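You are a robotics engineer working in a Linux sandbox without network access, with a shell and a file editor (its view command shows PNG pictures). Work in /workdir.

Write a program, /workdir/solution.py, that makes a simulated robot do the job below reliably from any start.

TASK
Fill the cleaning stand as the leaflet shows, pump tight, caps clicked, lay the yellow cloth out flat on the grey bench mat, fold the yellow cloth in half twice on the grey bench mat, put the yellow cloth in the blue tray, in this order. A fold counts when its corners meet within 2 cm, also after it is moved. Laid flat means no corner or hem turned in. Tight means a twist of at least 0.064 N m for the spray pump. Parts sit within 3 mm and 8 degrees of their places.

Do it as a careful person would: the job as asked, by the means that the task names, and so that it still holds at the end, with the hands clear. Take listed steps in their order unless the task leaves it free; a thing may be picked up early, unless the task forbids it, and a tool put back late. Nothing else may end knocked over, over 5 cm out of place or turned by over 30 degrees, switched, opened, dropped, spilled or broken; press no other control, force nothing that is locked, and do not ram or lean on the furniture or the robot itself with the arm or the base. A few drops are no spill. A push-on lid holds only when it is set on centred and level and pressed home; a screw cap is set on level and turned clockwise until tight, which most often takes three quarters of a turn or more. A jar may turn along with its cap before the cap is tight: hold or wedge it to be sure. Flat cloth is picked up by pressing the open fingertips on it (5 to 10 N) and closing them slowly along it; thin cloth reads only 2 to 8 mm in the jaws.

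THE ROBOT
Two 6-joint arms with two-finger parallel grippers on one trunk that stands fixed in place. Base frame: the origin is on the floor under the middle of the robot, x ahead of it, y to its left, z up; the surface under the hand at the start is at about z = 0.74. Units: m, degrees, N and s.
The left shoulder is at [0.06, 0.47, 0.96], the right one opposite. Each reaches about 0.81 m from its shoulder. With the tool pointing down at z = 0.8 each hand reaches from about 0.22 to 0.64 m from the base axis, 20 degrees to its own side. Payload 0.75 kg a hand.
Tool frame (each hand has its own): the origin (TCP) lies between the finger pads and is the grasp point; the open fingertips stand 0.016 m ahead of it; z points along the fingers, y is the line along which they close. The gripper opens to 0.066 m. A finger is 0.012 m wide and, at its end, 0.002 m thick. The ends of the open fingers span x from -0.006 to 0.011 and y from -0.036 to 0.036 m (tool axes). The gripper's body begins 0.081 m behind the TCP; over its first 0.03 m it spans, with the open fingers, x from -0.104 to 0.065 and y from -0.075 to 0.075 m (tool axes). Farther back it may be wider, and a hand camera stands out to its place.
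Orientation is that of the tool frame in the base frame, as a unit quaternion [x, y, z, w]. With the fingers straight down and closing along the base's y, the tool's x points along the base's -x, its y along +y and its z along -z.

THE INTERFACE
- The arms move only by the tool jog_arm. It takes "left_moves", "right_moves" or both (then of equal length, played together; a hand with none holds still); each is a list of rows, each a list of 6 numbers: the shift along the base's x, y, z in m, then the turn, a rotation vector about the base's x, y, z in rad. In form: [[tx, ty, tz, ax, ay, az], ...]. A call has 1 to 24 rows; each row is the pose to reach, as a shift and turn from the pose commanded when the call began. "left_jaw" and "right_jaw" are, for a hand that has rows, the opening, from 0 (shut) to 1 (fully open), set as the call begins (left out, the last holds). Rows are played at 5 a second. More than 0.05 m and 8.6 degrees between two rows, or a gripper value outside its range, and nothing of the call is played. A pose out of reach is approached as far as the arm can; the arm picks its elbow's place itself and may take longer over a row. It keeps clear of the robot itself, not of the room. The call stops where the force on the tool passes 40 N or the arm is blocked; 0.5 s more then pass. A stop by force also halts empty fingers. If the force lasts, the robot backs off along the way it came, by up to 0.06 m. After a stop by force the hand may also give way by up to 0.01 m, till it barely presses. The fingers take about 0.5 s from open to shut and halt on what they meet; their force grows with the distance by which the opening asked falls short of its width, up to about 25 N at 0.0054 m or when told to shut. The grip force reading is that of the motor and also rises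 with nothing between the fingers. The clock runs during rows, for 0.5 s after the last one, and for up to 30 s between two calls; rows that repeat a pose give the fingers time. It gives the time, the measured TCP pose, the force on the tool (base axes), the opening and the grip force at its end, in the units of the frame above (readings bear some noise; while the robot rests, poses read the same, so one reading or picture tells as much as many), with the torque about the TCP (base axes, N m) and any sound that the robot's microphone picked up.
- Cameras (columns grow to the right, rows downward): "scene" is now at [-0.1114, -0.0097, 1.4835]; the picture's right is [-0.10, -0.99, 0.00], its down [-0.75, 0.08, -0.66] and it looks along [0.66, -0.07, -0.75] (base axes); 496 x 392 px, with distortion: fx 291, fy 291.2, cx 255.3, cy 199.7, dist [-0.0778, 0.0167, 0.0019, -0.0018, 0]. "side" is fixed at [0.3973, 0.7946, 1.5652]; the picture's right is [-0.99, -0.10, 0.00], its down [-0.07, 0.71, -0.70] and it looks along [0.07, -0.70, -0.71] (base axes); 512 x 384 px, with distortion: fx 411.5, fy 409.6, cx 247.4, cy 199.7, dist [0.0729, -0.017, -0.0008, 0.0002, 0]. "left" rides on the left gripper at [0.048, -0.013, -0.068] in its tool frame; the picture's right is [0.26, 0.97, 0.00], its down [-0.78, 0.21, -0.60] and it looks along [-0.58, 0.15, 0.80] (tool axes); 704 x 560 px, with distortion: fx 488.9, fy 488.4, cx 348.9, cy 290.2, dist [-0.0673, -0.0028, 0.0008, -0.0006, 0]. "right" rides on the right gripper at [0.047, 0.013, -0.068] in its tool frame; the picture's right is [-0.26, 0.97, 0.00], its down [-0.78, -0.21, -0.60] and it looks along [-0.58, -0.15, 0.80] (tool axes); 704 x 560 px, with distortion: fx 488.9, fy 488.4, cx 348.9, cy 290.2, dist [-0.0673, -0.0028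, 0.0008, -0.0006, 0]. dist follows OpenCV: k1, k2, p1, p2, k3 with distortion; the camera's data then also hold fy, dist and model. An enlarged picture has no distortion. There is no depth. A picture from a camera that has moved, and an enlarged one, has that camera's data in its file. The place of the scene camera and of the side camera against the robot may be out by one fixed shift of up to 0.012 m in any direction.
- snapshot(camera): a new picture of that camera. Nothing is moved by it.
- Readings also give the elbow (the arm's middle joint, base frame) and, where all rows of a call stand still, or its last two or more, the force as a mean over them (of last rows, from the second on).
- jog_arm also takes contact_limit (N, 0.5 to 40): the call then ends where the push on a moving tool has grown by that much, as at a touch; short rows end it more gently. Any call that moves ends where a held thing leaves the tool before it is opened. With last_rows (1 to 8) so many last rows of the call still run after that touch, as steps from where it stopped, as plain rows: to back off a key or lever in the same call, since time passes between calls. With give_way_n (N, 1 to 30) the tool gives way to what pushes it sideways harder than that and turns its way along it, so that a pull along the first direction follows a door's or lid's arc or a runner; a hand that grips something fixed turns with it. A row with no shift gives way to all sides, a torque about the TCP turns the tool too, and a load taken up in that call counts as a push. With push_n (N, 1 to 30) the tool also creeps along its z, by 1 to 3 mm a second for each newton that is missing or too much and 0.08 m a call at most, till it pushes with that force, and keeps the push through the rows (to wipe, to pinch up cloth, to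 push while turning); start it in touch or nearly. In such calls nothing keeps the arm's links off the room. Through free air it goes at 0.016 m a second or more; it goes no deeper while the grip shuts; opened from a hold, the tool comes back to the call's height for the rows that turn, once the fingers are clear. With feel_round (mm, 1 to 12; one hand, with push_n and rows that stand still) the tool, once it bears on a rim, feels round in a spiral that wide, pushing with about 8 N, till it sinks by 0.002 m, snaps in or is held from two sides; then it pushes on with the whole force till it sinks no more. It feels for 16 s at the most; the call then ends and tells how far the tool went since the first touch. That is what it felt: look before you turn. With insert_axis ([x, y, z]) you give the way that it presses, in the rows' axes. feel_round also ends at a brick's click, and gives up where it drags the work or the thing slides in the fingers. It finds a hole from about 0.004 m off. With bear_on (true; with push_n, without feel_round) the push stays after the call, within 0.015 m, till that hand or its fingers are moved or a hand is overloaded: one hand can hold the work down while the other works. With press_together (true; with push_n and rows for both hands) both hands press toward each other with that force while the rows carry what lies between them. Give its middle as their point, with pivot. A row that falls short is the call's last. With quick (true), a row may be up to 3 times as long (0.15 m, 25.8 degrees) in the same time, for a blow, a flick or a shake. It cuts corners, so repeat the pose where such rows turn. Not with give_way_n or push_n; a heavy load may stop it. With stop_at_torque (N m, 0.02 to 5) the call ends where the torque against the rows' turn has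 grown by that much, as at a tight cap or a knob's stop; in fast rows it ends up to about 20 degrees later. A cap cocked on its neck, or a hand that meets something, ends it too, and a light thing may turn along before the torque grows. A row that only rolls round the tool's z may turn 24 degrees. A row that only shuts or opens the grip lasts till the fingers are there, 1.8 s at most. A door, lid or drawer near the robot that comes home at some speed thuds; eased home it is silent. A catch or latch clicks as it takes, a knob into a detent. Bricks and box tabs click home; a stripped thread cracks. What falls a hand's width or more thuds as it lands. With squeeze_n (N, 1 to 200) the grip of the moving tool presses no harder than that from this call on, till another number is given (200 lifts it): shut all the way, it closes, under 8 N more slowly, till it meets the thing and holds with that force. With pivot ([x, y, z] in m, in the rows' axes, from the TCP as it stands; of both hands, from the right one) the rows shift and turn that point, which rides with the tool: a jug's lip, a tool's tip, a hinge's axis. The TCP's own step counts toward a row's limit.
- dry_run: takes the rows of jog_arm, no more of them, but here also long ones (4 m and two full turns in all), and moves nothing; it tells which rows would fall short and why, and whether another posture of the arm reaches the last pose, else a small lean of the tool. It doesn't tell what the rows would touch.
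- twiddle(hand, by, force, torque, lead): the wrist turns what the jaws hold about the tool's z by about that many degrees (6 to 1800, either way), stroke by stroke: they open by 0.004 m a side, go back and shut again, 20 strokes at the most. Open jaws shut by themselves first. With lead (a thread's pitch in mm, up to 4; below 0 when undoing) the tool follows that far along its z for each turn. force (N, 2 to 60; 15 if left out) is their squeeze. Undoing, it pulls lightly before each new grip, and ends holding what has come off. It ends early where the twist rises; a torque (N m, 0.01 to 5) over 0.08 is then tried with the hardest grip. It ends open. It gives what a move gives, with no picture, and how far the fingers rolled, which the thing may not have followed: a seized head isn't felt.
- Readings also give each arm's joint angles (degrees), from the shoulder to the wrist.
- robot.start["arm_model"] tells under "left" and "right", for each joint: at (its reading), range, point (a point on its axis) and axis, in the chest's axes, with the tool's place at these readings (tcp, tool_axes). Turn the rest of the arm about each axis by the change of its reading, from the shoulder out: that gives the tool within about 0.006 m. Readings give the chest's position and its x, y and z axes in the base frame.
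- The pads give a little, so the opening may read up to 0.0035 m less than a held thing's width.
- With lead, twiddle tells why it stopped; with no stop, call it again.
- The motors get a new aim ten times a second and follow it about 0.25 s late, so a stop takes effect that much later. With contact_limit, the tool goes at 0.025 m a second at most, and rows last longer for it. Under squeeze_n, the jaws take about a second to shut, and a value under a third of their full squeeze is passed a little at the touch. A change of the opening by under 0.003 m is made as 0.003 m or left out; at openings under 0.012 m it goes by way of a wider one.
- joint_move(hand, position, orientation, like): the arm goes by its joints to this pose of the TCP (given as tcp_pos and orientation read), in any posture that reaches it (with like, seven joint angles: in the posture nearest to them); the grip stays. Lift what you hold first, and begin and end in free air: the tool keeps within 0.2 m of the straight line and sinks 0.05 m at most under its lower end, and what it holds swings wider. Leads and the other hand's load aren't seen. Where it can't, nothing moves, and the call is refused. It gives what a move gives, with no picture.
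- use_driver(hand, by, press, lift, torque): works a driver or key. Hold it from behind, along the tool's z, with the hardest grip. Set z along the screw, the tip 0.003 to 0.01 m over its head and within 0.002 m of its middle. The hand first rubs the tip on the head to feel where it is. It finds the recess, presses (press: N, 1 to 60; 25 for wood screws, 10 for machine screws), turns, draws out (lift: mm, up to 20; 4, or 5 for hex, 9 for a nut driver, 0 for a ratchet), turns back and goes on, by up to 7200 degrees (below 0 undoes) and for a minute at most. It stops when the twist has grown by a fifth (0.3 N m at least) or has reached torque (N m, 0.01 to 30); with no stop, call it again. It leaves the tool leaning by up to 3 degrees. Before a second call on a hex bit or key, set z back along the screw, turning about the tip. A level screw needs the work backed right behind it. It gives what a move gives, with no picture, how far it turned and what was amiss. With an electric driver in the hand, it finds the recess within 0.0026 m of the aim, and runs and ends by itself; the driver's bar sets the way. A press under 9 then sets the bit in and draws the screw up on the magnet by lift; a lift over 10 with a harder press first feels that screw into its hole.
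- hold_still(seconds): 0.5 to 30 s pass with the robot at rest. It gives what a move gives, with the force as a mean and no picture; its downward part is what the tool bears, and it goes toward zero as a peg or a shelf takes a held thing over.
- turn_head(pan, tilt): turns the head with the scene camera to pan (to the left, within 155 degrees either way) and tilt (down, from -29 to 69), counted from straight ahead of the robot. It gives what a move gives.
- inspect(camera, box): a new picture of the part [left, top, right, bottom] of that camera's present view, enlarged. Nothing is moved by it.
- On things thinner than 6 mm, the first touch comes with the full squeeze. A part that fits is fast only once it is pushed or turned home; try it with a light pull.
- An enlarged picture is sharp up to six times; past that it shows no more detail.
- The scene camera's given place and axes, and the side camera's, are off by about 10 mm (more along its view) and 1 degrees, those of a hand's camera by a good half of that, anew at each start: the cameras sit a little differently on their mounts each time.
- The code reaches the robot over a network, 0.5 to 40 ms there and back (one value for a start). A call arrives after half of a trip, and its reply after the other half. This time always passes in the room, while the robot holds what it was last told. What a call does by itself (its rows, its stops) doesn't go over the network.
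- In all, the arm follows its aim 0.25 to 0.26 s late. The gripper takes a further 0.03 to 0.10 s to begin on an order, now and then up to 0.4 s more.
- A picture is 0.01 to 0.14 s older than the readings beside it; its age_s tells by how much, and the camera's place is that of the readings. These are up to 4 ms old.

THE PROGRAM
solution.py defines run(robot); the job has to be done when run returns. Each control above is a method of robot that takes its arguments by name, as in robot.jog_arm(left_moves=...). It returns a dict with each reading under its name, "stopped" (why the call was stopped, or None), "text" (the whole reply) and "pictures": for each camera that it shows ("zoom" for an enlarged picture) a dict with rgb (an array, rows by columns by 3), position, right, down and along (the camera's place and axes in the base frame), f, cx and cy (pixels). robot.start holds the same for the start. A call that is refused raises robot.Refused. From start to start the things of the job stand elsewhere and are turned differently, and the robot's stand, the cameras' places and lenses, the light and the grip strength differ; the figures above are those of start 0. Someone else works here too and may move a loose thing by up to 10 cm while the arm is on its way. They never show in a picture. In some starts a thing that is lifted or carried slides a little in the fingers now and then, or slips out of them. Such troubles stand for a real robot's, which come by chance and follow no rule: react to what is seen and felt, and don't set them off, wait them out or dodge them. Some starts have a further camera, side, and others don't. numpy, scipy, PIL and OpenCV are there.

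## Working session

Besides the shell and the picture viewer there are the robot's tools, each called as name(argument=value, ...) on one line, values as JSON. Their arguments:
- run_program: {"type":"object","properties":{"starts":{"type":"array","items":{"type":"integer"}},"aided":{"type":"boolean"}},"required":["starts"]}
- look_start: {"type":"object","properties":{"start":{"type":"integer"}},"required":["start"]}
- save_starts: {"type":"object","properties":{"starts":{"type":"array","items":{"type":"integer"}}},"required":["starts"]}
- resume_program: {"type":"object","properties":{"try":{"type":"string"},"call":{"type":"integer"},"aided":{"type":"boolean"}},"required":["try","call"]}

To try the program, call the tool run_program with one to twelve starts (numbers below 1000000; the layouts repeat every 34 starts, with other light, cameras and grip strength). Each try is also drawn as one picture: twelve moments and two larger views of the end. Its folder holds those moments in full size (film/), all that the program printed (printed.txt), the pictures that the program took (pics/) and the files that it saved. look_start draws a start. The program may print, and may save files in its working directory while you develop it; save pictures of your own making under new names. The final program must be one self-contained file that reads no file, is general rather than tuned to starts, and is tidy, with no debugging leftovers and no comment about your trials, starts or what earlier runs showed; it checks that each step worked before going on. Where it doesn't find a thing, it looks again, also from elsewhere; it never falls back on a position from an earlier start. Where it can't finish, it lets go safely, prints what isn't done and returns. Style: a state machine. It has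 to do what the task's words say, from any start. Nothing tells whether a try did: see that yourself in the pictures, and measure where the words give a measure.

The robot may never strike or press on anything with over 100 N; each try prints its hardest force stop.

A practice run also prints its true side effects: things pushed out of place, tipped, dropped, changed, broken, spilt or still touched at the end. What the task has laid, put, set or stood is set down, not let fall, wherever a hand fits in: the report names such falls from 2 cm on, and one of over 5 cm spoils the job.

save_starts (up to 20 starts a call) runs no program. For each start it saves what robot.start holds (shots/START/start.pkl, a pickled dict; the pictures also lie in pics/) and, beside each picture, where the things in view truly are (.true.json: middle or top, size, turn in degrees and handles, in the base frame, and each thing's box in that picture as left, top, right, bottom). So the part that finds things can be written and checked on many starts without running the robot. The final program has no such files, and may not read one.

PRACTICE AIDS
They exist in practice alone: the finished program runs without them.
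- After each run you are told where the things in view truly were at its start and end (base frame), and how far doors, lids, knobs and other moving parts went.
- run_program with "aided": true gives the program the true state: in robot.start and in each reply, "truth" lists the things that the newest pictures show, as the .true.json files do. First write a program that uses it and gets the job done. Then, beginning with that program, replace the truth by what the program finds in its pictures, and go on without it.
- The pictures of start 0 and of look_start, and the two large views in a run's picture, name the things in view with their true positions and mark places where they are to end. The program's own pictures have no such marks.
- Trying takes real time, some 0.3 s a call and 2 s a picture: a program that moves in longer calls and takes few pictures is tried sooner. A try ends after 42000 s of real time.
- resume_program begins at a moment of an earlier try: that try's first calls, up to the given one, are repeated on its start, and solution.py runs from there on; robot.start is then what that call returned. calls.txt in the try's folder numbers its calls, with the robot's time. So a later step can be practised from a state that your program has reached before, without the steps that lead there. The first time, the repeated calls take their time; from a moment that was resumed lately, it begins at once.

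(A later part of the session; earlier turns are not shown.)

```bash
cd /workdir; ls runs; cat runs/*/printed.txt | tail -94 | cut -c1-170
```

```text
003_start0
004_start0
4.00 times; it has an f, cx and cy of its own {'position': array([-0.1115, -0.0097,  1.4835]), 'right': array([-0.1013, -0.9949,  0.    ]), 'down': array([-0.7475,  0.076
['Refused', 'start']
/workdir/runs/004_start0
 7 t 6.9 p [0.3621 0.3318 0.9349] err mm [-4.9  5.7  3.4] deg [-0.6  0.1  0.3] F [-9.3, 4.2, 0.2] T [0.23, 0.28, -0.04] w 0.066 0.0
 9 t 7.8 p [0.3513 0.2996 0.9539] err mm [-0.7  3.   1.2] deg [-0.6 -0.3  0.7] F [-10.5, 6.2, -2.4] T [-0.03, -0.25, -0.01] w 0.066 0.1
 11 t 9.3 p [0.4036 0.2288 0.9479] err mm [-4.5  1.6  1.5] deg [-0.4  0.1 -0.1] F [-11.1, 7.2, -1.1] T [0.06, 0.17, -0.01] w 0.066 0.1
 13 t 10.4 p [0.358  0.1326 0.9546] err mm [0.9 2.4 2.4] deg [ 0.  -0.6 -0.1] F [-10.2, 10.8, -3.3] T [-0.14, -0.29, -0.03] w 0.066 0.0
 15 t 11.9 p [0.4067 0.1662 0.9456] err mm [ -0.9   0.9 -13.2] deg [ 1.2  1.  -0.1] F [10.7, -12.1, 0.1] T [0.22, 0.28, 0.09] w 0.066 0.1
 17 t 13.9 p [0.4012 0.2274 0.9337] err mm [-2.  -0.5 -8.5] deg [ 0.6  1.  -0. ] F [10.4, -9.0, -0.1] T [0.24, 0.17, 0.02] w 0.066 0.0
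 19 t 15.9 p [0.3665 0.1285 0.9706] err mm [-1.2  2.7  0.7] deg [ 0.1 -0.6 -0.4] F [-9.4, 11.5, -4.6] T [-0.2, -0.24, -0.03] w 0.066 0.0
 21 t 17.3 p [0.433  0.1085 0.9628] err mm [-2.9  1.   0.5] deg [ 0.4 -0.7  0.2] F [-16.8, 13.1, -4.1] T [-0.14, -0.28, 0.08] w 0.066 0.0
 23 t 19.8 p [0.3876 0.3012 0.9621] err mm [-1.4 -1.4 -5.3] deg [ 0.1  1.8 -0.1] F [11.0, -6.3, 0.5] T [0.19, 0.22, -0.05] w 0.066 0.1
 25 t 21.0 p [0.365  0.2252 0.9819] err mm [-1.6  4.6  1.7] deg [-0.7  0.  -0.2] F [-8.2, 7.7, -4.7] T [-0.26, -0.18, -0.02] w 0.066 0.1
 27 t 22.5 p [0.3925 0.2874 0.9376] err mm [-3.7  0.5  2.3] deg [-0.5 -0.2  0.2] F [-11.2, 4.5, -2.5] T [-0.07, -0.35, 0.0] w 0.066 0.1
 29 t 23.7 p [0.295  0.3035 0.9864] err mm [ 1.1  0.2 -2.5] deg [-0.1  0.8  0.1] F [9.9, -6.3, 1.3] T [-0.06, 0.04, -0.01] w 0.066 0.1
 31 t 25.4 p [0.3241 0.1036 0.9722] err mm [-2.5  3.9  0.5] deg [-0.  -0.2 -0.3] F [-6.5, 11.6, -4.2] T [-0.3, -0.05, -0.09] w 0.066 0.0
 33 t 26.4 p [0.3259 0.1483 0.9597] err mm [ -2.   -1.4 -11.4] deg [1.5 0.3 0.2] F [6.7, -12.9, 0.4] T [0.17, 0.17, 0.16] w 0.066 0.1
 35 t 27.7 p [0.306  0.2108 0.9869] err mm [ 0.4 -2.9 -4.7] deg [ 0.3  0.1 -0.2] F [7.9, -9.8, -0.2] T [-0.23, -0.23, -0.04] w 0.066 0.0
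 37 t 28.7 p [0.2836 0.2592 0.9916] err mm [-0.6 -0.4 -1.9] deg [ 0.6  0.9 -0. ] F [8.2, -8.6, 2.5] T [0.17, 0.25, 0.06] w 0.066 0.0
 39 t 30.1 p [0.3866 0.1582 0.9831] err mm [-5.7  1.3  1.6] deg [-0.2 -0.3 -0.5] F [-8.1, 10.2, -3.7] T [-0.2, -0.24, -0.08] w 0.066 0.2
 41 t 31.6 p [0.2919 0.2934 0.9326] err mm [ 1.2 -2.7 -0.6] deg [-0.1  0.4  0.2] F [8.5, -7.0, -3.1] T [-0.18, -0.29, 0.03] w 0.066 0.0
 43 t 33.2 p [0.3953 0.1455 0.9526] err mm [-2.2  4.6  0.9] deg [-0.2 -0.5 -0.1] F [-10.1, 10.1, -2.6] T [-0.13, -0.18, -0.01] w 0.066 0.1
 45 t 34.3 p [0.3516 0.1223 0.959 ] err mm [ -0.   -1.1 -11.7] deg [ 1.1  1.  -0.3] F [10.2, -13.6, 2.3] T [0.24, 0.21, 0.07] w 0.066 0.1
 47 t 35.5 p [0.3897 0.1964 0.9797] err mm [-1.5 -5.1 -9.7] deg [ 1.   1.  -0.3] F [10.3, -12.2, 2.0] T [0.21, 0.28, 0.11] w 0.066 0.0
 49 t 36.6 p [0.3395 0.2244 0.9306] err mm [ 1.4 -4.1 -5.1] deg [ 0.4 -0.1 -0.2] F [8.9, -7.8, -2.4] T [-0.14, -0.3, 0.0] w 0.066 0.0
 51 t 38.1 p [0.3215 0.1178 0.9425] err mm [-2.2  2.2  1.9] deg [-0.1 -0.4 -0.2] F [-6.5, 11.9, -2.8] T [-0.33, -0.1, -0.08] w 0.066 0.0
 53 t 39.3 p [0.3017 0.1866 0.9482] err mm [-0.2 -1.7 -5.5] deg [0.9 0.2 0. ] F [8.7, -10.5, -2.0] T [0.02, -0.06, -0.02] w 0.066 0.1
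 55 t 40.8 p [0.3766 0.3005 0.9701] err mm [-3.1  1.  -8. ] deg [0.1 2.  0.2] F [0.3, 0.4, -7.3] T [-0.14, -0.28, -0.02] w 0.066 0.0
 57 t 42.7 p [0.34   0.1281 0.9379] err mm [-2.5  3.8  1.6] deg [-0.4 -0.6 -0.3] F [-9.2, 11.5, -2.3] T [-0.21, -0.24, -0.04] w 0.066 0.0
 59 t 43.5 p [0.3529 0.1325 0.9538] err mm [-4.2  2.3  1.6] deg [-0.2 -0.7  0.1] F [-10.8, 10.1, -2.7] T [-0.2, -0.29, 0.03] w 0.066 0.1
 61 t 44.9 p [0.4337 0.1092 0.962 ] err mm [-2.2  1.7 -0.3] deg [ 0.3 -0.5 -0.4] F [-17.0, 13.3, -5.0] T [-0.13, -0.28, 0.01] w 0.066 0.2
 63 t 46.2 p [0.3572 0.1312 0.9397] err mm [  0.1   1.  -12.5] deg [1.  1.  0.5] F [11.9, -12.8, 0.6] T [0.17, 0.28, 0.06] w 0.066 0.1
 65 t 47.8 p [0.3253 0.1026 0.9589] err mm [ -1.3   2.9 -12.8] deg [ 1.5  0.3 -0.3] F [-0.7, 3.6, -5.7] T [-0.34, -0.06, -0.1] w 0.066 0.0
 67 t 49.1 p [0.4316 0.1091 0.9616] err mm [-4.3  1.6 -0.7] deg [ 0.7 -0.9  0.3] F [-15.4, 13.2, -4.3] T [-0.11, -0.21, 0.03] w 0.066 0.0
ax0 1 69 t 49.9 p [0.4336 0.1085 0.9618] err mm [-3.3  1.  -0.5] deg [ 0.4 -0.6  0.3] F [-17.3, 13.9, -5.1] T [-0.17, -0.31, 0.07] w 0.066 0.1
ax0 2 70 t 50.6 p [0.4346 0.1079 0.9619] err mm [-3.3  0.4 -0.4] deg [ 0.4 -0.6  0.3] F [-16.9, 13.9, -4.8] T [-0.11, -0.23, 0.08] w 0.066 0.1
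ax0 3 71 t 51.3 p [0.4359 0.1076 0.962 ] err mm [-3.   0.1 -0.3] deg [ 0.4 -0.6  0.3] F [-17.7, 13.8, -5.1] T [-0.14, -0.3, 0.09] w 0.066 0.0
ax0 4 72 t 52.0 p [0.4374 0.1078 0.9616] err mm [-2.5  0.3 -0.7] deg [ 0.4 -0.6  0.3] F [-17.3, 13.7, -4.5] T [-0.12, -0.3, 0.11] w 0.066 0.1
ax0 5 73 t 52.7 p [0.4382 0.1081 0.9619] err mm [-2.7  0.6 -0.4] deg [ 0.4 -0.6  0.3] F [-18.2, 12.9, -3.9] T [-0.15, -0.3, 0.09] w 0.066 0.1
ax0 6 74 t 53.5 p [0.4389 0.108  0.962 ] err mm [-3.   0.5 -0.3] deg [ 0.4 -0.6  0.3] F [-17.2, 13.6, -4.4] T [-0.11, -0.28, 0.09] w 0.066 0.0
ax0 8 75 t 54.2 p [0.4409 0.108  0.9614] err mm [-3.   0.5 -0.9] deg [ 0.5 -0.5  0.2] F [-17.8, 13.8, -4.7] T [-0.18, -0.25, 0.09] w 0.066 0.1
ax0 6 76 t 54.9 p [0.441  0.1081 0.9615] err mm [-0.9  0.6 -0.8] deg [ 0.5 -0.5  0.2] F [-6.9, 5.5, -0.7] T [0.03, -0.15, 0.01] w 0.066 0.0
ax0 5 77 t 55.6 p [0.441  0.1081 0.9613] err mm [ 0.1  0.6 -1. ] deg [ 0.5 -0.5  0.2] F [5.0, -3.8, 4.3] T [0.2, 0.08, -0.01] w 0.066 0.1
ax0 4 78 t 56.3 p [0.4404 0.109  0.9588] err mm [ 0.5  1.5 -3.5] deg [ 0.6 -0.2  0.3] F [8.8, -5.8, 4.1] T [0.3, 0.21, 0.0] w 0.066 0.1
ax0 3 79 t 57.0 p [0.4394 0.1094 0.9554] err mm [ 0.5  1.9 -6.9] deg [ 0.8 -0.   0.4] F [10.5, -7.4, 3.9] T [0.26, 0.23, -0.07] w 0.066 0.0
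ax0 2 80 t 57.8 p [0.4393 0.1094 0.9552] err mm [ 1.4  1.9 -7.1] deg [0.9 0.  0.4] F [5.5, -3.3, 2.2] T [0.13, 0.09, -0.09] w 0.066 0.1
ax0 1 81 t 58.5 p [0.4375 0.1096 0.9527] err mm [ 0.6  2.1 -9.6] deg [1.2 0.3 0.3] F [12.7, -9.4, 3.6] T [0.26, 0.21, -0.04] w 0.066 0.1
ax0 0 82 t 59.2 p [0.4366 0.1097 0.9502] err mm [  0.7   2.2 -12.1] deg [1.2 0.5 0.3] F [13.7, -10.6, 3.8] T [0.27, 0.24, -0.11] w 0.066 0.2
ax0 -1 83 t 59.9 p [0.4357 0.1096 0.9491] err mm [  0.8   2.1 -13.2] deg [1.3 0.6 0.2] F [16.0, -12.8, 3.6] T [0.23, 0.19, -0.09] w 0.066 0.2
ax0 -2 84 t 60.6 p [0.4342 0.109  0.9474] err mm [  0.3   1.5 -14.9] deg [1.6 0.7 0.1] F [14.6, -10.7, 2.3] T [0.29, 0.2, -0.09] w 0.066 0.0
ax0 -4 85 t 61.4 p [0.4322 0.11   0.9432] err mm [  0.3   2.5 -19.1] deg [1.8 1.1 0.2] F [19.8, -16.1, 1.8] T [0.22, 0.23, -0.11] w 0.066 0.0
ax0 0 86 t 62.1 p [0.4336 0.1087 0.9473] err mm [ -2.3   1.2 -15. ] deg [1.4 0.7 0.2] F [-6.6, 4.1, -5.3] T [-0.17, -0.28, 0.06] w 0.066 0.0
ax1 1 87 t 62.8 p [0.4346 0.1096 0.9479] err mm [ -1.3   1.1 -14.4] deg [1.3 0.6 0.2] F [0.4, -1.1, -3.1] T [-0.07, -0.21, 0.07] w 0.066 0.1
ax1 2 88 t 63.5 p [0.4347 0.1096 0.9481] err mm [ -1.2   0.1 -14.2] deg [1.3 0.6 0.2] F [1.3, -2.0, -2.6] T [-0.11, -0.2, 0.06] w 0.066 0.1
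ax1 3 89 t 64.2 p [0.4353 0.1103 0.9483] err mm [ -0.6  -0.2 -14. ] deg [1.2 0.6 0.2] F [13.4, -12.2, 1.8] T [0.16, 0.09, 0.0] w 0.066 0.1
ax1 4 90 t 65.0 p [0.4352 0.1117 0.9469] err mm [ -0.7   0.2 -15.4] deg [1.4 0.8 0.2] F [12.6, -11.3, 1.0] T [0.11, 0.04, -0.02] w 0.066 0.1
ax1 5 91 t 65.7 p [0.4348 0.1128 0.945 ] err mm [ -1.1   0.3 -17.3] deg [1.7 1.1 0.1] F [18.8, -14.4, 2.4] T [0.25, 0.23, -0.08] w 0.066 0.1
ax1 6 92 t 66.4 p [0.4348 0.1136 0.9442] err mm [ -1.1   0.1 -18.1] deg [1.8 1.1 0.1] F [19.2, -15.8, 2.4] T [0.25, 0.26, -0.07] w 0.066 0.1
ax1 8 93 t 67.1 p [0.4339 0.1157 0.9426] err mm [ -2.    0.2 -19.7] deg [1.7 1.2 0.1] F [19.5, -16.0, 2.7] T [0.23, 0.25, -0.04] w 0.066 0.1
ax1 6 94 t 67.8 p [0.4339 0.1158 0.9427] err mm [ -2.    2.3 -19.6] deg [1.7 1.2 0.1] F [10.0, -7.9, -1.5] T [0.15, 0.13, -0.02] w 0.066 0.2
ax1 5 95 t 68.5 p [0.4339 0.1157 0.943 ] err mm [ -2.    3.2 -19.3] deg [1.7 1.2 0.3] F [1.9, -1.0, -5.3] T [0.03, -0.03, -0.03] w 0.066 0.1
ax1 4 96 t 69.3 p [0.4342 0.1146 0.9448] err mm [ -1.7   3.1 -17.5] deg [1.5 0.9 0.3] F [-3.1, 3.6, -5.7] T [-0.16, -0.28, 0.05] w 0.066 0.0
ax1 3 97 t 70.0 p [0.4349 0.1135 0.9482] err mm [ -1.    3.  -14.1] deg [1.3 0.7 0.2] F [-6.0, 5.2, -5.8] T [-0.19, -0.25, 0.01] w 0.066 0.0
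ax1 2 98 t 70.7 p [0.435  0.1122 0.9492] err mm [ -0.9   2.7 -13.1] deg [1.2 0.6 0.3] F [-6.9, 5.9, -5.4] T [-0.2, -0.28, 0.04] w 0.066 0.1
ax1 1 99 t 71.4 p [0.4355 0.1114 0.9526] err mm [-0.4  2.9 -9.7] deg [1.  0.3 0.2] F [-8.8, 7.5, -6.0] T [-0.17, -0.32, 0.06] w 0.066 0.2
ax1 0 100 t 72.1 p [0.4353 0.1111 0.9529] err mm [-0.6  3.6 -9.4] deg [1.  0.3 0.2] F [-8.0, 8.9, -4.4] T [-0.09, -0.16, 0.04] w 0.066 0.1
ax1 -1 101 t 72.9 p [0.4362 0.109  0.9577] err mm [ 0.3  2.5 -4.6] deg [ 0.7 -0.1  0.3] F [-12.0, 10.7, -4.4] T [-0.15, -0.3, 0.03] w 0.066 0.1
ax1 -2 102 t 73.6 p [0.4355 0.1083 0.9578] err mm [-0.4  2.8 -4.5] deg [ 0.7 -0.1  0.3] F [-11.2, 9.4, -4.3] T [-0.18, -0.3, 0.02] w 0.066 0.1
ax1 -4 103 t 74.3 p [0.4356 0.1069 0.9603] err mm [-0.3  3.4 -2. ] deg [ 0.5 -0.5  0.3] F [-14.7, 12.6, -5.0] T [-0.15, -0.33, 0.05] w 0.066 0.1
ax1 0 104 t 75.0 p [0.4344 0.1075 0.9582] err mm [-1.5 -0.  -4.1] deg [ 0.7 -0.1  0.3] F [8.7, -7.5, 3.9] T [0.27, 0.23, -0.03] w 0.066 0.1
ax2 1 105 t 75.7 p [0.4344 0.1077 0.958 ] err mm [-1.5  0.2 -5.3] deg [ 0.7 -0.1  0.3] F [6.1, -5.2, 3.3] T [0.14, 0.12, -0.05] w 0.066 0.0
ax2 2 106 t 76.5 p [0.4344 0.1077 0.958 ] err mm [-1.5  0.2 -6.3] deg [ 0.7 -0.1  0.3] F [2.7, -2.8, 0.7] T [0.01, -0.09, 0.0] w 0.066 0.2
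ax2 3 107 t 77.2 p [0.434  0.1078 0.9584] err mm [-1.9  0.3 -6.9] deg [0.9 0.  0.2] F [-12.0, 9.9, -5.2] T [-0.19, -0.26, 0.03] w 0.066 0.0
ax2 4 108 t 77.9 p [0.4341 0.1078 0.9585] err mm [-1.8  0.3 -7.8] deg [0.9 0.  0.2] F [-7.0, 5.1, -3.1] T [-0.13, -0.24, 0.08] w 0.066 0.0
ax2 5 109 t 78.8 p [0.434  0.1083 0.9592] err mm [-1.9  0.8 -8.1] deg [0.9 0.  0.1] F [-11.8, 8.4, -5.5] T [-0.21, -0.29, 0.06] w 0.066 0.1
ax2 6 110 t 79.5 p [0.4344 0.108  0.9608] err mm [-1.5  0.5 -7.5] deg [ 0.8 -0.   0.2] F [-7.6, 6.1, -3.7] T [-0.17, -0.26, 0.05] w 0.066 0.0
ax2 8 111 t 80.3 p [0.4342 0.1085 0.9623] err mm [-1.7  1.  -8. ] deg [ 0.9  0.  -0. ] F [-11.1, 8.8, -5.7] T [-0.15, -0.32, 0.01] w 0.066 0.0
ax2 6 112 t 81.0 p [0.4343 0.1084 0.9625] err mm [-1.6  0.9 -5.8] deg [0.9 0.1 0.1] F [-2.9, 2.3, -0.6] T [0.13, 0.13, -0.06] w 0.066 0.0
ax2 5 113 t 81.7 p [0.4346 0.1081 0.9625] err mm [-1.3  0.6 -4.8] deg [ 0.8 -0.   0.2] F [2.3, -1.7, 1.8] T [0.22, 0.22, -0.09] w 0.066 0.1
ax2 4 114 t 82.4 p [0.4347 0.1081 0.9624] err mm [-1.2  0.6 -3.9] deg [ 0.8 -0.   0.2] F [1.4, -2.6, 1.4] T [0.2, 0.2, -0.1] w 0.066 0.1
ax2 3 115 t 83.1 p [0.4349 0.1078 0.9626] err mm [-1.   0.3 -2.7] deg [ 0.7 -0.   0.2] F [0.8, -0.3, 1.3] T [0.25, 0.23, -0.05] w 0.066 0.1
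ax2 2 116 t 83.9 p [0.4348 0.108  0.9601] err mm [-1.1  0.5 -4.2] deg [ 0.8 -0.   0.3] F [8.6, -7.5, 4.7] T [0.24, 0.24, -0.05] w 0.066 0.0
ax2 1 117 t 84.6 p [0.4345 0.108  0.9578] err mm [-1.4  0.5 -5.5] deg [ 0.8 -0.   0.3] F [9.7, -8.1, 4.3] T [0.25, 0.24, -0.04] w 0.066 0.0
ax2 0 118 t 85.3 p [0.4344 0.1082 0.9562] err mm [-1.5  0.7 -6.1] deg [ 0.8 -0.   0.3] F [10.7, -8.8, 3.8] T [0.2, 0.26, -0.01] w 0.066 0.1
ax2 -1 119 t 86.0 p [0.4344 0.1083 0.956 ] err mm [-1.5  0.8 -5.3] deg [ 0.8 -0.   0.3] F [9.1, -8.1, 4.1] T [0.26, 0.22, -0.03] w 0.066 0.1
ax2 -2 120 t 86.7 p [0.4344 0.1083 0.9559] err mm [-1.5  0.8 -4.4] deg [ 0.8 -0.   0.3] F [2.5, -2.7, 0.5] T [0.14, 0.14, -0.03] w 0.066 0.0
ax2 -4 121 t 87.4 p [0.4342 0.1085 0.953 ] err mm [-1.7  1.  -5.3] deg [0.9 0.1 0.2] F [9.6, -8.7, 4.9] T [0.23, 0.21, -0.06] w 0.066 0.0
ax2 0 122 t 88.2 p [0.434  0.1087 0.953 ] err mm [-1.9  1.2 -9.3] deg [1.  0.2 0.2] F [-2.0, 0.7, -2.0] T [-0.19, -0.32, 0.06] w 0.066 0.1
jaw 123 t 89.7 p [0.4342 0.1086 0.9538] err mm [-1.7  1.1 -8.5] deg [0.9 0.1 0.2] F [-9.0, 7.5, -5.4] T [-0.22, -0.22, 0.06] w 0.0502 0.1
jaw 125 t 91.2 p [0.4341 0.1087 0.9537] err mm [-1.8  1.2 -8.6] deg [0.9 0.1 0.2] F [10.9, -8.5, 2.8] T [0.14, 0.17, -0.03] w 0.033 0.1
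jaw 127 t 92.8 p [0.4342 0.1086 0.954 ] err mm [-1.7  1.1 -8.3] deg [0.9 0.1 0.2] F [-6.3, 4.8, -3.9] T [-0.08, -0.12, 0.05] w 0.0158 0.1
jaw 129 t 94.3 p [0.4342 0.1086 0.9541] err mm [-1.7  1.1 -8.2] deg [0.9 0.1 0.2] F [4.0, -3.1, 1.1] T [0.05, 0.04, -0.06] w 0.0 19.2
jaw 131 t 96.1 p [0.4342 0.1086 0.9541] err mm [-1.7  1.1 -8.2] deg [0.9 0.1 0.2] F [3.7, -2.9, 1.2] T [0.04, 0.1, -0.03] w 0.0657 0.1
[('jog_arm', 6.39), ('jog_arm', 5.61), ('snapshot', 0.95), ('inspect', 0.69), ('inspect', 0.75), ('inspect', 0.63), ('jog_arm', 4.52), ('snapshot', 1.47), ('jog_arm', 2.2
```

```bash
cd /workdir
cat > dev/kin.py <<'E'
import numpy as np
from scipy.spatial.transform import Rotation as Rot
def rx(a): c,s=np.cos(a),np.sin(a); return np.array([[1,0,0],[0,c,-s],[0,s,c]])
def ry(a): c,s=np.cos(a),np.sin(a); return np.array([[c,0,s],[0,1,0],[-s,0,c]])
def rz(a): c,s=np.cos(a),np.sin(a); return np.array([[c,-s,0],[s,c,0],[0,0,1]])
SH={'left':np.array([0.06,0.47,0.96]),'right':np.array([0.06,-0.47,0.96])}
L1,L2,L3=np.hypot(0.3,0.05955),0.3,0.2
def fk(h,q,L=None):
    l1,l2,l3=L if L is not None else (L1,L2,L3)
    R=rz(q[0])@ry(q[1]); p=SH[h]+R@[0,0,l1]
    R=R@ry(q[2]); p=p+R@[0,0,l2]
    R=R@rz(q[3])@ry(q[4])@rz(q[5])
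    return p+R@[0,0,l3],R
def ik(h,p,R,L=None):
    l1,l2,l3=L if L is not None else (L1,L2,L3)
    w=p-R[:,2]*l3-SH[h]; d=np.linalg.norm(w)
    q0=np.arctan2(w[1],w[0])
    q2=np.arccos(np.clip((d*d-l1*l1-l2*l2)/(2*l1*l2),-1,1))
    q1=np.arctan2(np.hypot(w[0],w[1]),w[2])-np.arctan2(l2*np.sin(q2),l1+l2*np.cos(q2))
    M=(rz(q0)@ry(q1+q2)).T@R
    return np.array([q0,q1,q2,np.arctan2(M[1,2],M[0,2]),np.arccos(np.clip(M[2,2],-1,1)),np.arctan2(M[2,1],-M[2,0])])
E
python3 - <<'E'
import sys; sys.path.insert(0,'dev')
from kin import *
import pickle
np.set_printoptions(precision=2,suppress=True,linewidth=200)
L=pickle.load(open('runs/004_start0/log.pkl','rb'))
h='left'; prev=None
for n,e in L[1:]:
    if n!='jog_arm' or e['n']<7: continue
    p=np.array(e[h+'_tcp_pos']); R=Rot.from_quat(e[h+'_orientation']).as_matrix()
    q=np.degrees(ik(h,p,R)); qc=np.degrees(ik(h,*e['cmd'][h])); j=np.array(e[h+'_joint angles'])
    qj=np.array([-j[0],j[1]+11.23,j[3],-j[4],j[5],-j[6]])
    if prev is not None and (e['n']<50 or 68<e['n']<95): print(e['n'],'dcmd',qc-prev,'err',q-qc,'q-j',q-qj)
    prev=qc
E
```

```text
9 dcmd [-4.32  4.77 -9.6  -2.1  14.55  0.66] err [ 0.6  -0.78  0.75 -0.36 -0.48  0.09] q-j [  0.01   0.1  -11.32   0.05   0.09  -0.1 ]
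11 dcmd [ -4.7    8.95 -12.7    0.23  -6.55 -26.71] err [ 0.   -1.02  1.24 -0.34 -0.35  0.17] q-j [  0.02  -0.   -11.23   0.    -0.03  -0.03]
13 dcmd [-13.08   4.64  -8.24  -2.12   3.35 -17.91] err [ 0.08 -0.6   0.45  0.5  -0.25  0.05] q-j [  0.01   0.06 -11.36   0.02   0.12  -0.07]
15 dcmd [ -2.38  -3.02   5.28  24.17  -8.21 -27.38] err [-0.02  1.41  0.4   0.07 -0.22  0.03] q-j [  0.03   0.05 -11.34  -0.04   0.14   0.03]
17 dcmd [  9.95 -14.02  23.48  -8.37 -23.29  52.21] err [-0.14  1.01  0.17 -0.24 -0.02 -0.01] q-j [ -0.03   0.03 -11.18   0.18   0.04  -0.2 ]
19 dcmd [-11.87  15.52 -29.76  -4.34  29.92 -50.17] err [-0.15 -0.82  1.17  0.59 -0.66  0.03] q-j [ -0.01   0.02 -11.24  -0.03   0.02  -0.03]
21 dcmd [ 11.64  18.   -27.87 -18.7   14.74   9.56] err [-0.4  -1.17  1.85  0.76 -1.09 -0.39] q-j [ -0.02  -0.02 -11.33   0.04   0.04   0.11]
23 dcmd [ 12.69 -42.93  63.    11.49 -38.37  75.26] err [ 0.13  1.16 -0.5  -0.94  0.99  0.52] q-j [ -0.01  -0.04 -11.28   0.04   0.05  -0.02]
25 dcmd [-16.08   5.45  -9.13   8.76   6.57 -37.29] err [ 0.7  -1.15  1.1  -0.77 -0.54  1.09] q-j [ -0.01   0.   -11.22   0.06  -0.01  -0.05]
27 dcmd [ 15.45  12.43  -8.39 -10.6   15.38  17.61] err [-0.   -1.02  0.99 -0.36 -0.37 -0.07] q-j [ -0.07   0.07 -11.32   0.07   0.04  -0.1 ]
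29 dcmd [ -8.78 -26.28  20.83   3.4   -3.76 -15.07] err [ 0.6   0.66 -0.16 -0.64  0.09  0.63] q-j [ -0.05  -0.03 -11.25  -0.01  -0.06   0.03]
31 dcmd [-24.4   32.73 -36.9   13.65   5.9  -61.08] err [-0.08 -1.05  1.53  0.14 -0.63  0.08] q-j [ -0.02  -0.02 -11.15  -0.08   0.02   0.  ]
33 dcmd [ 1.59 -9.17 14.47  5.02 -7.4   5.28] err [-0.56  1.56  0.16  0.51  0.02 -0.91] q-j [ -0.02  -0.08 -11.25   0.11   0.07  -0.11]
35 dcmd [ 10.31 -12.81  10.55 -15.18   0.14  39.58] err [-0.33  0.86 -0.1   0.14 -0.43 -0.18] q-j [  0.03   0.   -11.25   0.06   0.06   0.01]
37 dcmd [ -2.96 -12.68  14.34   9.8   -6.8  -10.41] err [ 0.12  0.72 -0.47 -0.51  0.72  0.44] q-j [ -0.08  -0.01 -11.29   0.02   0.2   -0.08]
39 dcmd [  3.12  29.2  -33.1   -1.77   5.29  -0.75] err [-0.48 -1.22  1.5   0.16 -0.6  -0.17] q-j [  0.04   0.04 -11.32   0.01   0.07  -0.04]
41 dcmd [ 12.21 -19.86  34.38 -13.67  -3.24  41.67] err [-0.07  0.69 -0.63 -0.34  0.21 -0.11] q-j [ -0.03  -0.01 -11.17   0.04  -0.05  -0.02]
43 dcmd [ -6.27  32.09 -48.5   -3.05  16.56 -30.18] err [ 0.15 -1.44  2.14  0.19 -1.25  0.26] q-j [  0.01   0.05 -11.3    0.02   0.05  -0.03]
45 dcmd [-11.82  -9.5   11.67  14.56  -9.15 -25.98] err [ 0.02  1.59 -0.2  -0.24  0.03  0.37] q-j [ -0.04  -0.02 -11.27   0.05  -0.02  -0.09]
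47 dcmd [10.29 -8.85  9.38  1.07 -5.31 18.25] err [-0.67  1.72 -0.58  0.07  0.38 -0.35] q-j [ -0.04  -0.03 -11.27   0.02   0.02   0.04]
49 dcmd [  5.72   0.17   9.69 -16.54   2.2    6.59] err [-0.54  1.09 -0.47  0.33 -0.51 -0.43] q-j [  0.02  -0.1  -11.17   0.05  -0.08   0.05]
69 dcmd [ 0.07  0.23 -0.4   0.    0.19  0.03] err [-0.39 -1.21  2.14  0.65 -1.27 -0.48] q-j [ -0.04  -0.04 -11.15   0.04  -0.06  -0.05]
70 dcmd [ 0.07  0.23 -0.41  0.    0.19  0.03] err [-0.44 -1.11  1.95  0.65 -1.19 -0.54] q-j [ -0.02  -0.11 -11.15   0.04  -0.09  -0.09]
71 dcmd [ 0.07  0.23 -0.41  0.    0.19  0.03] err [-0.44 -1.    1.74  0.65 -1.09 -0.56] q-j [  0.04   0.03 -11.27   0.04   0.    -0.18]
72 dcmd [ 0.07  0.23 -0.42  0.    0.19  0.03] err [-0.39 -0.94  1.7   0.65 -1.11 -0.5 ] q-j [ -0.04  -0.07 -11.13   0.04  -0.02  -0.1 ]
73 dcmd [ 0.07  0.24 -0.42  0.    0.2   0.03] err [-0.38 -1.05  1.84  0.65 -1.14 -0.48] q-j [  0.04  -0.05 -11.21   0.05  -0.05  -0.05]
74 dcmd [ 0.07  0.24 -0.43  0.    0.2   0.03] err [-0.4  -1.11  1.93  0.65 -1.18 -0.5 ] q-j [ -0.02  -0.07 -11.25   0.05   0.01  -0.14]
75 dcmd [ 0.13  0.48 -0.87  0.    0.41  0.05] err [-0.39 -0.95  1.79  0.62 -1.02 -0.39] q-j [  0.03   0.07 -11.36   0.02   0.08   0.02]
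76 dcmd [-0.13 -0.48  0.87 -0.   -0.41 -0.05] err [-0.24 -0.46  0.89  0.63 -0.58 -0.33] q-j [ -0.06   0.07 -11.29   0.02   0.11   0.03]
77 dcmd [-0.07 -0.24  0.43 -0.   -0.2  -0.03] err [-0.18 -0.23  0.5   0.63 -0.42 -0.3 ] q-j [ -0.06   0.07 -11.35   0.02   0.07   0.03]
78 dcmd [-0.07 -0.24  0.42 -0.   -0.2  -0.03] err [-0.05  0.01  0.58  0.58 -0.4  -0.26] q-j [ -0.     0.07 -11.25  -0.03   0.09  -0.06]
79 dcmd [-0.07 -0.23  0.42 -0.   -0.19 -0.03] err [-0.03  0.19  0.91  0.62 -0.66 -0.27] q-j [ -0.05   0.02 -11.2    0.01  -0.06  -0.09]
80 dcmd [-0.07 -0.23  0.41 -0.   -0.19 -0.03] err [ 0.    0.5   0.4   0.68 -0.35 -0.29] q-j [ -0.08   0.09 -11.39   0.07   0.05  -0.14]
81 dcmd [-0.07 -0.23  0.41 -0.   -0.19 -0.03] err [-0.04  0.71  0.52  0.68 -0.28 -0.3 ] q-j [  0.01   0.07 -11.36   0.07   0.14  -0.18]
82 dcmd [-0.07 -0.23  0.4  -0.   -0.19 -0.03] err [ 0.01  0.79  0.86  0.59 -0.62 -0.18] q-j [ -0.01  -0.07 -11.12  -0.02  -0.09  -0.09]
83 dcmd [-0.07 -0.22  0.4  -0.   -0.19 -0.03] err [-0.    1.11  0.52  0.62 -0.33 -0.12] q-j [  0.01   0.03 -11.36   0.01   0.11  -0.05]
84 dcmd [-0.07 -0.22  0.4  -0.   -0.18 -0.03] err [-0.13  1.32  0.48  0.74 -0.33 -0.23] q-j [ -0.09   0.01 -11.41   0.12   0.13  -0.1 ]
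85 dcmd [-0.14 -0.44  0.78 -0.   -0.36 -0.06] err [-0.01  1.65  0.73  0.64 -0.42 -0.19] q-j [ -0.     0.   -11.27   0.02   0.08  -0.02]
86 dcmd [ 0.27  0.89 -1.58  0.01  0.73  0.12] err [-0.31  0.7   1.6   0.67 -0.95 -0.29] q-j [ -0.03   0.04 -11.29   0.05   0.08   0.  ]
87 dcmd [ 0.08 -0.18  0.33  0.01 -0.12  0.11] err [-0.23  0.84  1.23  0.61 -0.81 -0.25] q-j [  0.04  -0.   -11.22   0.01   0.09   0.06]
88 dcmd [ 0.08 -0.18  0.32  0.01 -0.12  0.11] err [-0.3   1.04  0.84  0.61 -0.64 -0.37] q-j [  0.04   0.02 -11.3    0.01   0.04   0.05]
89 dcmd [ 0.08 -0.18  0.32  0.01 -0.12  0.11] err [-0.26  1.13  0.64  0.55 -0.62 -0.34] q-j [  0.06  -0.07 -11.17  -0.05  -0.06  -0.01]
90 dcmd [ 0.08 -0.18  0.32  0.01 -0.12  0.11] err [-0.25  1.3   0.61  0.58 -0.51 -0.33] q-j [ -0.04  -0.08 -11.18  -0.     0.03   0.01]
91 dcmd [ 0.08 -0.18  0.32  0.01 -0.12  0.11] err [-0.28  1.63  0.43  0.59 -0.24 -0.36] q-j [  0.02   0.16 -11.54   0.01   0.18  -0.01]
92 dcmd [ 0.08 -0.18  0.31  0.01 -0.12  0.11] err [-0.32  1.76  0.34  0.65 -0.2  -0.41] q-j [ -0.04   0.12 -11.52   0.08   0.21  -0.04]
93 dcmd [ 0.17 -0.35  0.62  0.01 -0.23  0.22] err [-0.33  1.64  0.88  0.55 -0.56 -0.38] q-j [  0.02   0.05 -11.36  -0.     0.13   0.01]
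94 dcmd [-0.17  0.35 -0.62 -0.01  0.23 -0.22] err [-0.16  1.28  1.52  0.57 -0.78 -0.15] q-j [  0.02   0.04 -11.35  -0.     0.13  -0.09]
```

```bash
cd /workdir; python3 dev/mont.py out/m.png 3 640 runs/004_start0/pics/{008,022,036,124,128,130}_left.png
```

```text
[ WARN:0@0.040] global loadsave.cpp:275 findDecoder imread_('runs/004_start0/pics/036_left.png'): can't open/read file: check file path/integrity
[ WARN:0@0.040] global loadsave.cpp:275 findDecoder imread_('runs/004_start0/pics/124_left.png'): can't open/read file: check file path/integrity
[ WARN:0@0.040] global loadsave.cpp:275 findDecoder imread_('runs/004_start0/pics/128_left.png'): can't open/read file: check file path/integrity
[ WARN:0@0.040] global loadsave.cpp:275 findDecoder imread_('runs/004_start0/pics/130_left.png'): can't open/read file: check file path/integrity
Traceback (most recent call last):
  File "/workdir/dev/mont.py", line 15, in <module>
    cv2.imwrite(out,mont([cv2.imread(f) for f in fs],cols,w,[f[-26:-4] for f in fs]))
                    ~~~~^^^^^^^^^^^^^^^^^^^^^^^^^^^^^^^^^^^^^^^^^^^^^^^^^^^^^^^^^^^^
  File "/workdir/dev/mont.py", line 4, in mont
    h=int(max(i.shape[0]*w/i.shape[1] for i in ims))
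          ~~~^^^^^^^^^^^^^^^^^^^^^^^^^^^^^^^^^^^^^^
  File "/workdir/dev/mont.py", line 4, in <genexpr>
    h=int(max(i.shape[0]*w/i.shape[1] for i in ims))
              ^^^^^^^
AttributeError: 'NoneType' object has no attribute 'shape'
```

View /workdir/out/m.png

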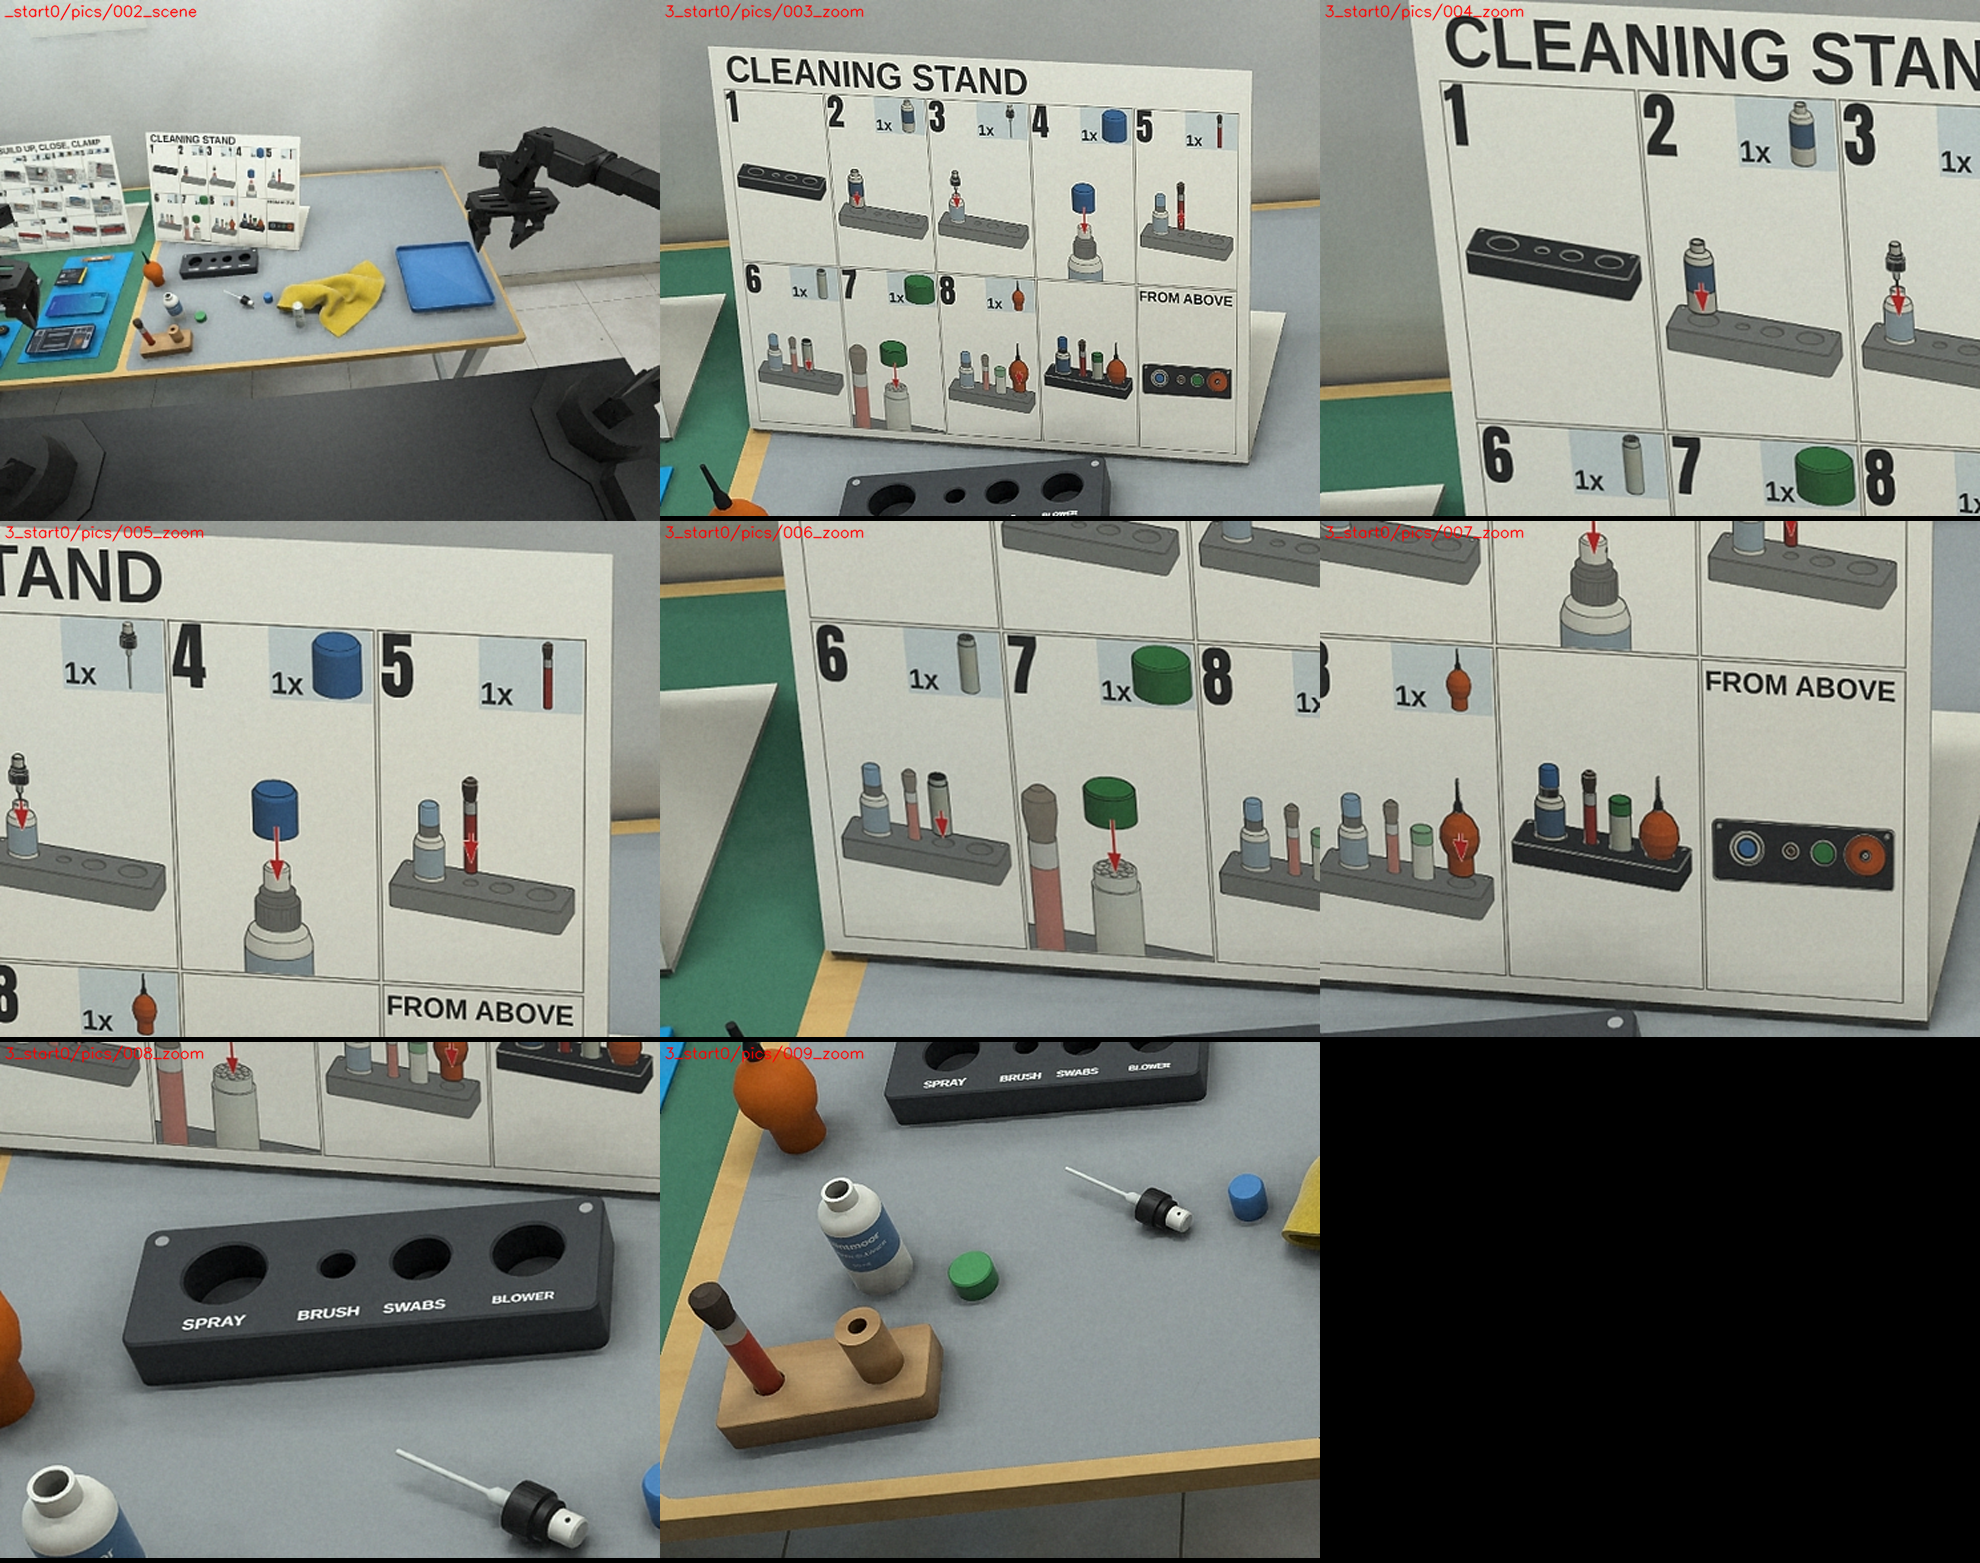

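```bash
cd /workdir; ls runs/004_start0/pics/*.png | xargs -n1 basename | tr '\n' ' '; ls runs/004_start0; tail -3 runs/004_start0/calls.txt; python3 - <<'E'
import sys; sys.path.insert(0,'dev')
from kin import *
import pickle
np.set_printoptions(precision=2,suppress=True,linewidth=200)
L=pickle.load(open('runs/004_start0/log.pkl','rb'))
h='left'
Q=[];C=[]
for n,e in L[1:]:
    if n!='jog_arm' or e['n']<7: continue
    p=np.array(e[h+'_tcp_pos']); R=Rot.from_quat(e[h+'_orientation']).as_matrix()
    j=np.array(e[h+'_joint angles'])
    qj=np.radians([-j[0],j[1]+11.23,j[3]-11.23,-j[4],j[5],-j[6]])
    pp,RR=fk(h,qj); Q.append(np.r_[(pp-p)*1e3,np.degrees(Rot.from_matrix(RR@R.T).as_rotvec())])
print(np.mean(Q,0),np.std(Q,0))
E
```

```text
000_left.png 000_right.png 000_scene.png 000_side.png 003_scene.png 004_zoom.png 005_zoom.png 006_zoom.png 008_left.png 010_left.png 012_left.png 015_left.png 017_left.png 019_left.png 022_left.png 024_left.png 026_left.png 029_left.png 031_left.png 033_left.png 035_left.png 038_left.png 040_left.png 042_left.png 044_left.png 047_left.png 049_left.png 051_left.png 053_left.png 055_left.png 058_left.png 060_left.png 062_left.png 064_left.png 067_left.png 069_left.png 071_left.png 073_left.png 076_left.png 140_left.png 142_left.png 144_left.png 146_left.png 149_left.png calls.txt
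film
film.png
log.pkl
pics
printed.txt
solution.py
130 94.3 s snapshot
131 96.1 s jog_arm
132 96.1 s snapshot
[-0.07 -0.09 -0.18 -0.04  0.03 -0.04] [0.26 0.27 0.31 0.05 0.06 0.07]
```

```bash
cd /workdir; python3 dev/mont.py out/m.png 3 600 runs/004_start0/pics/{008,022,035,140,144,146}_left.png
```

```text
(no output)
```

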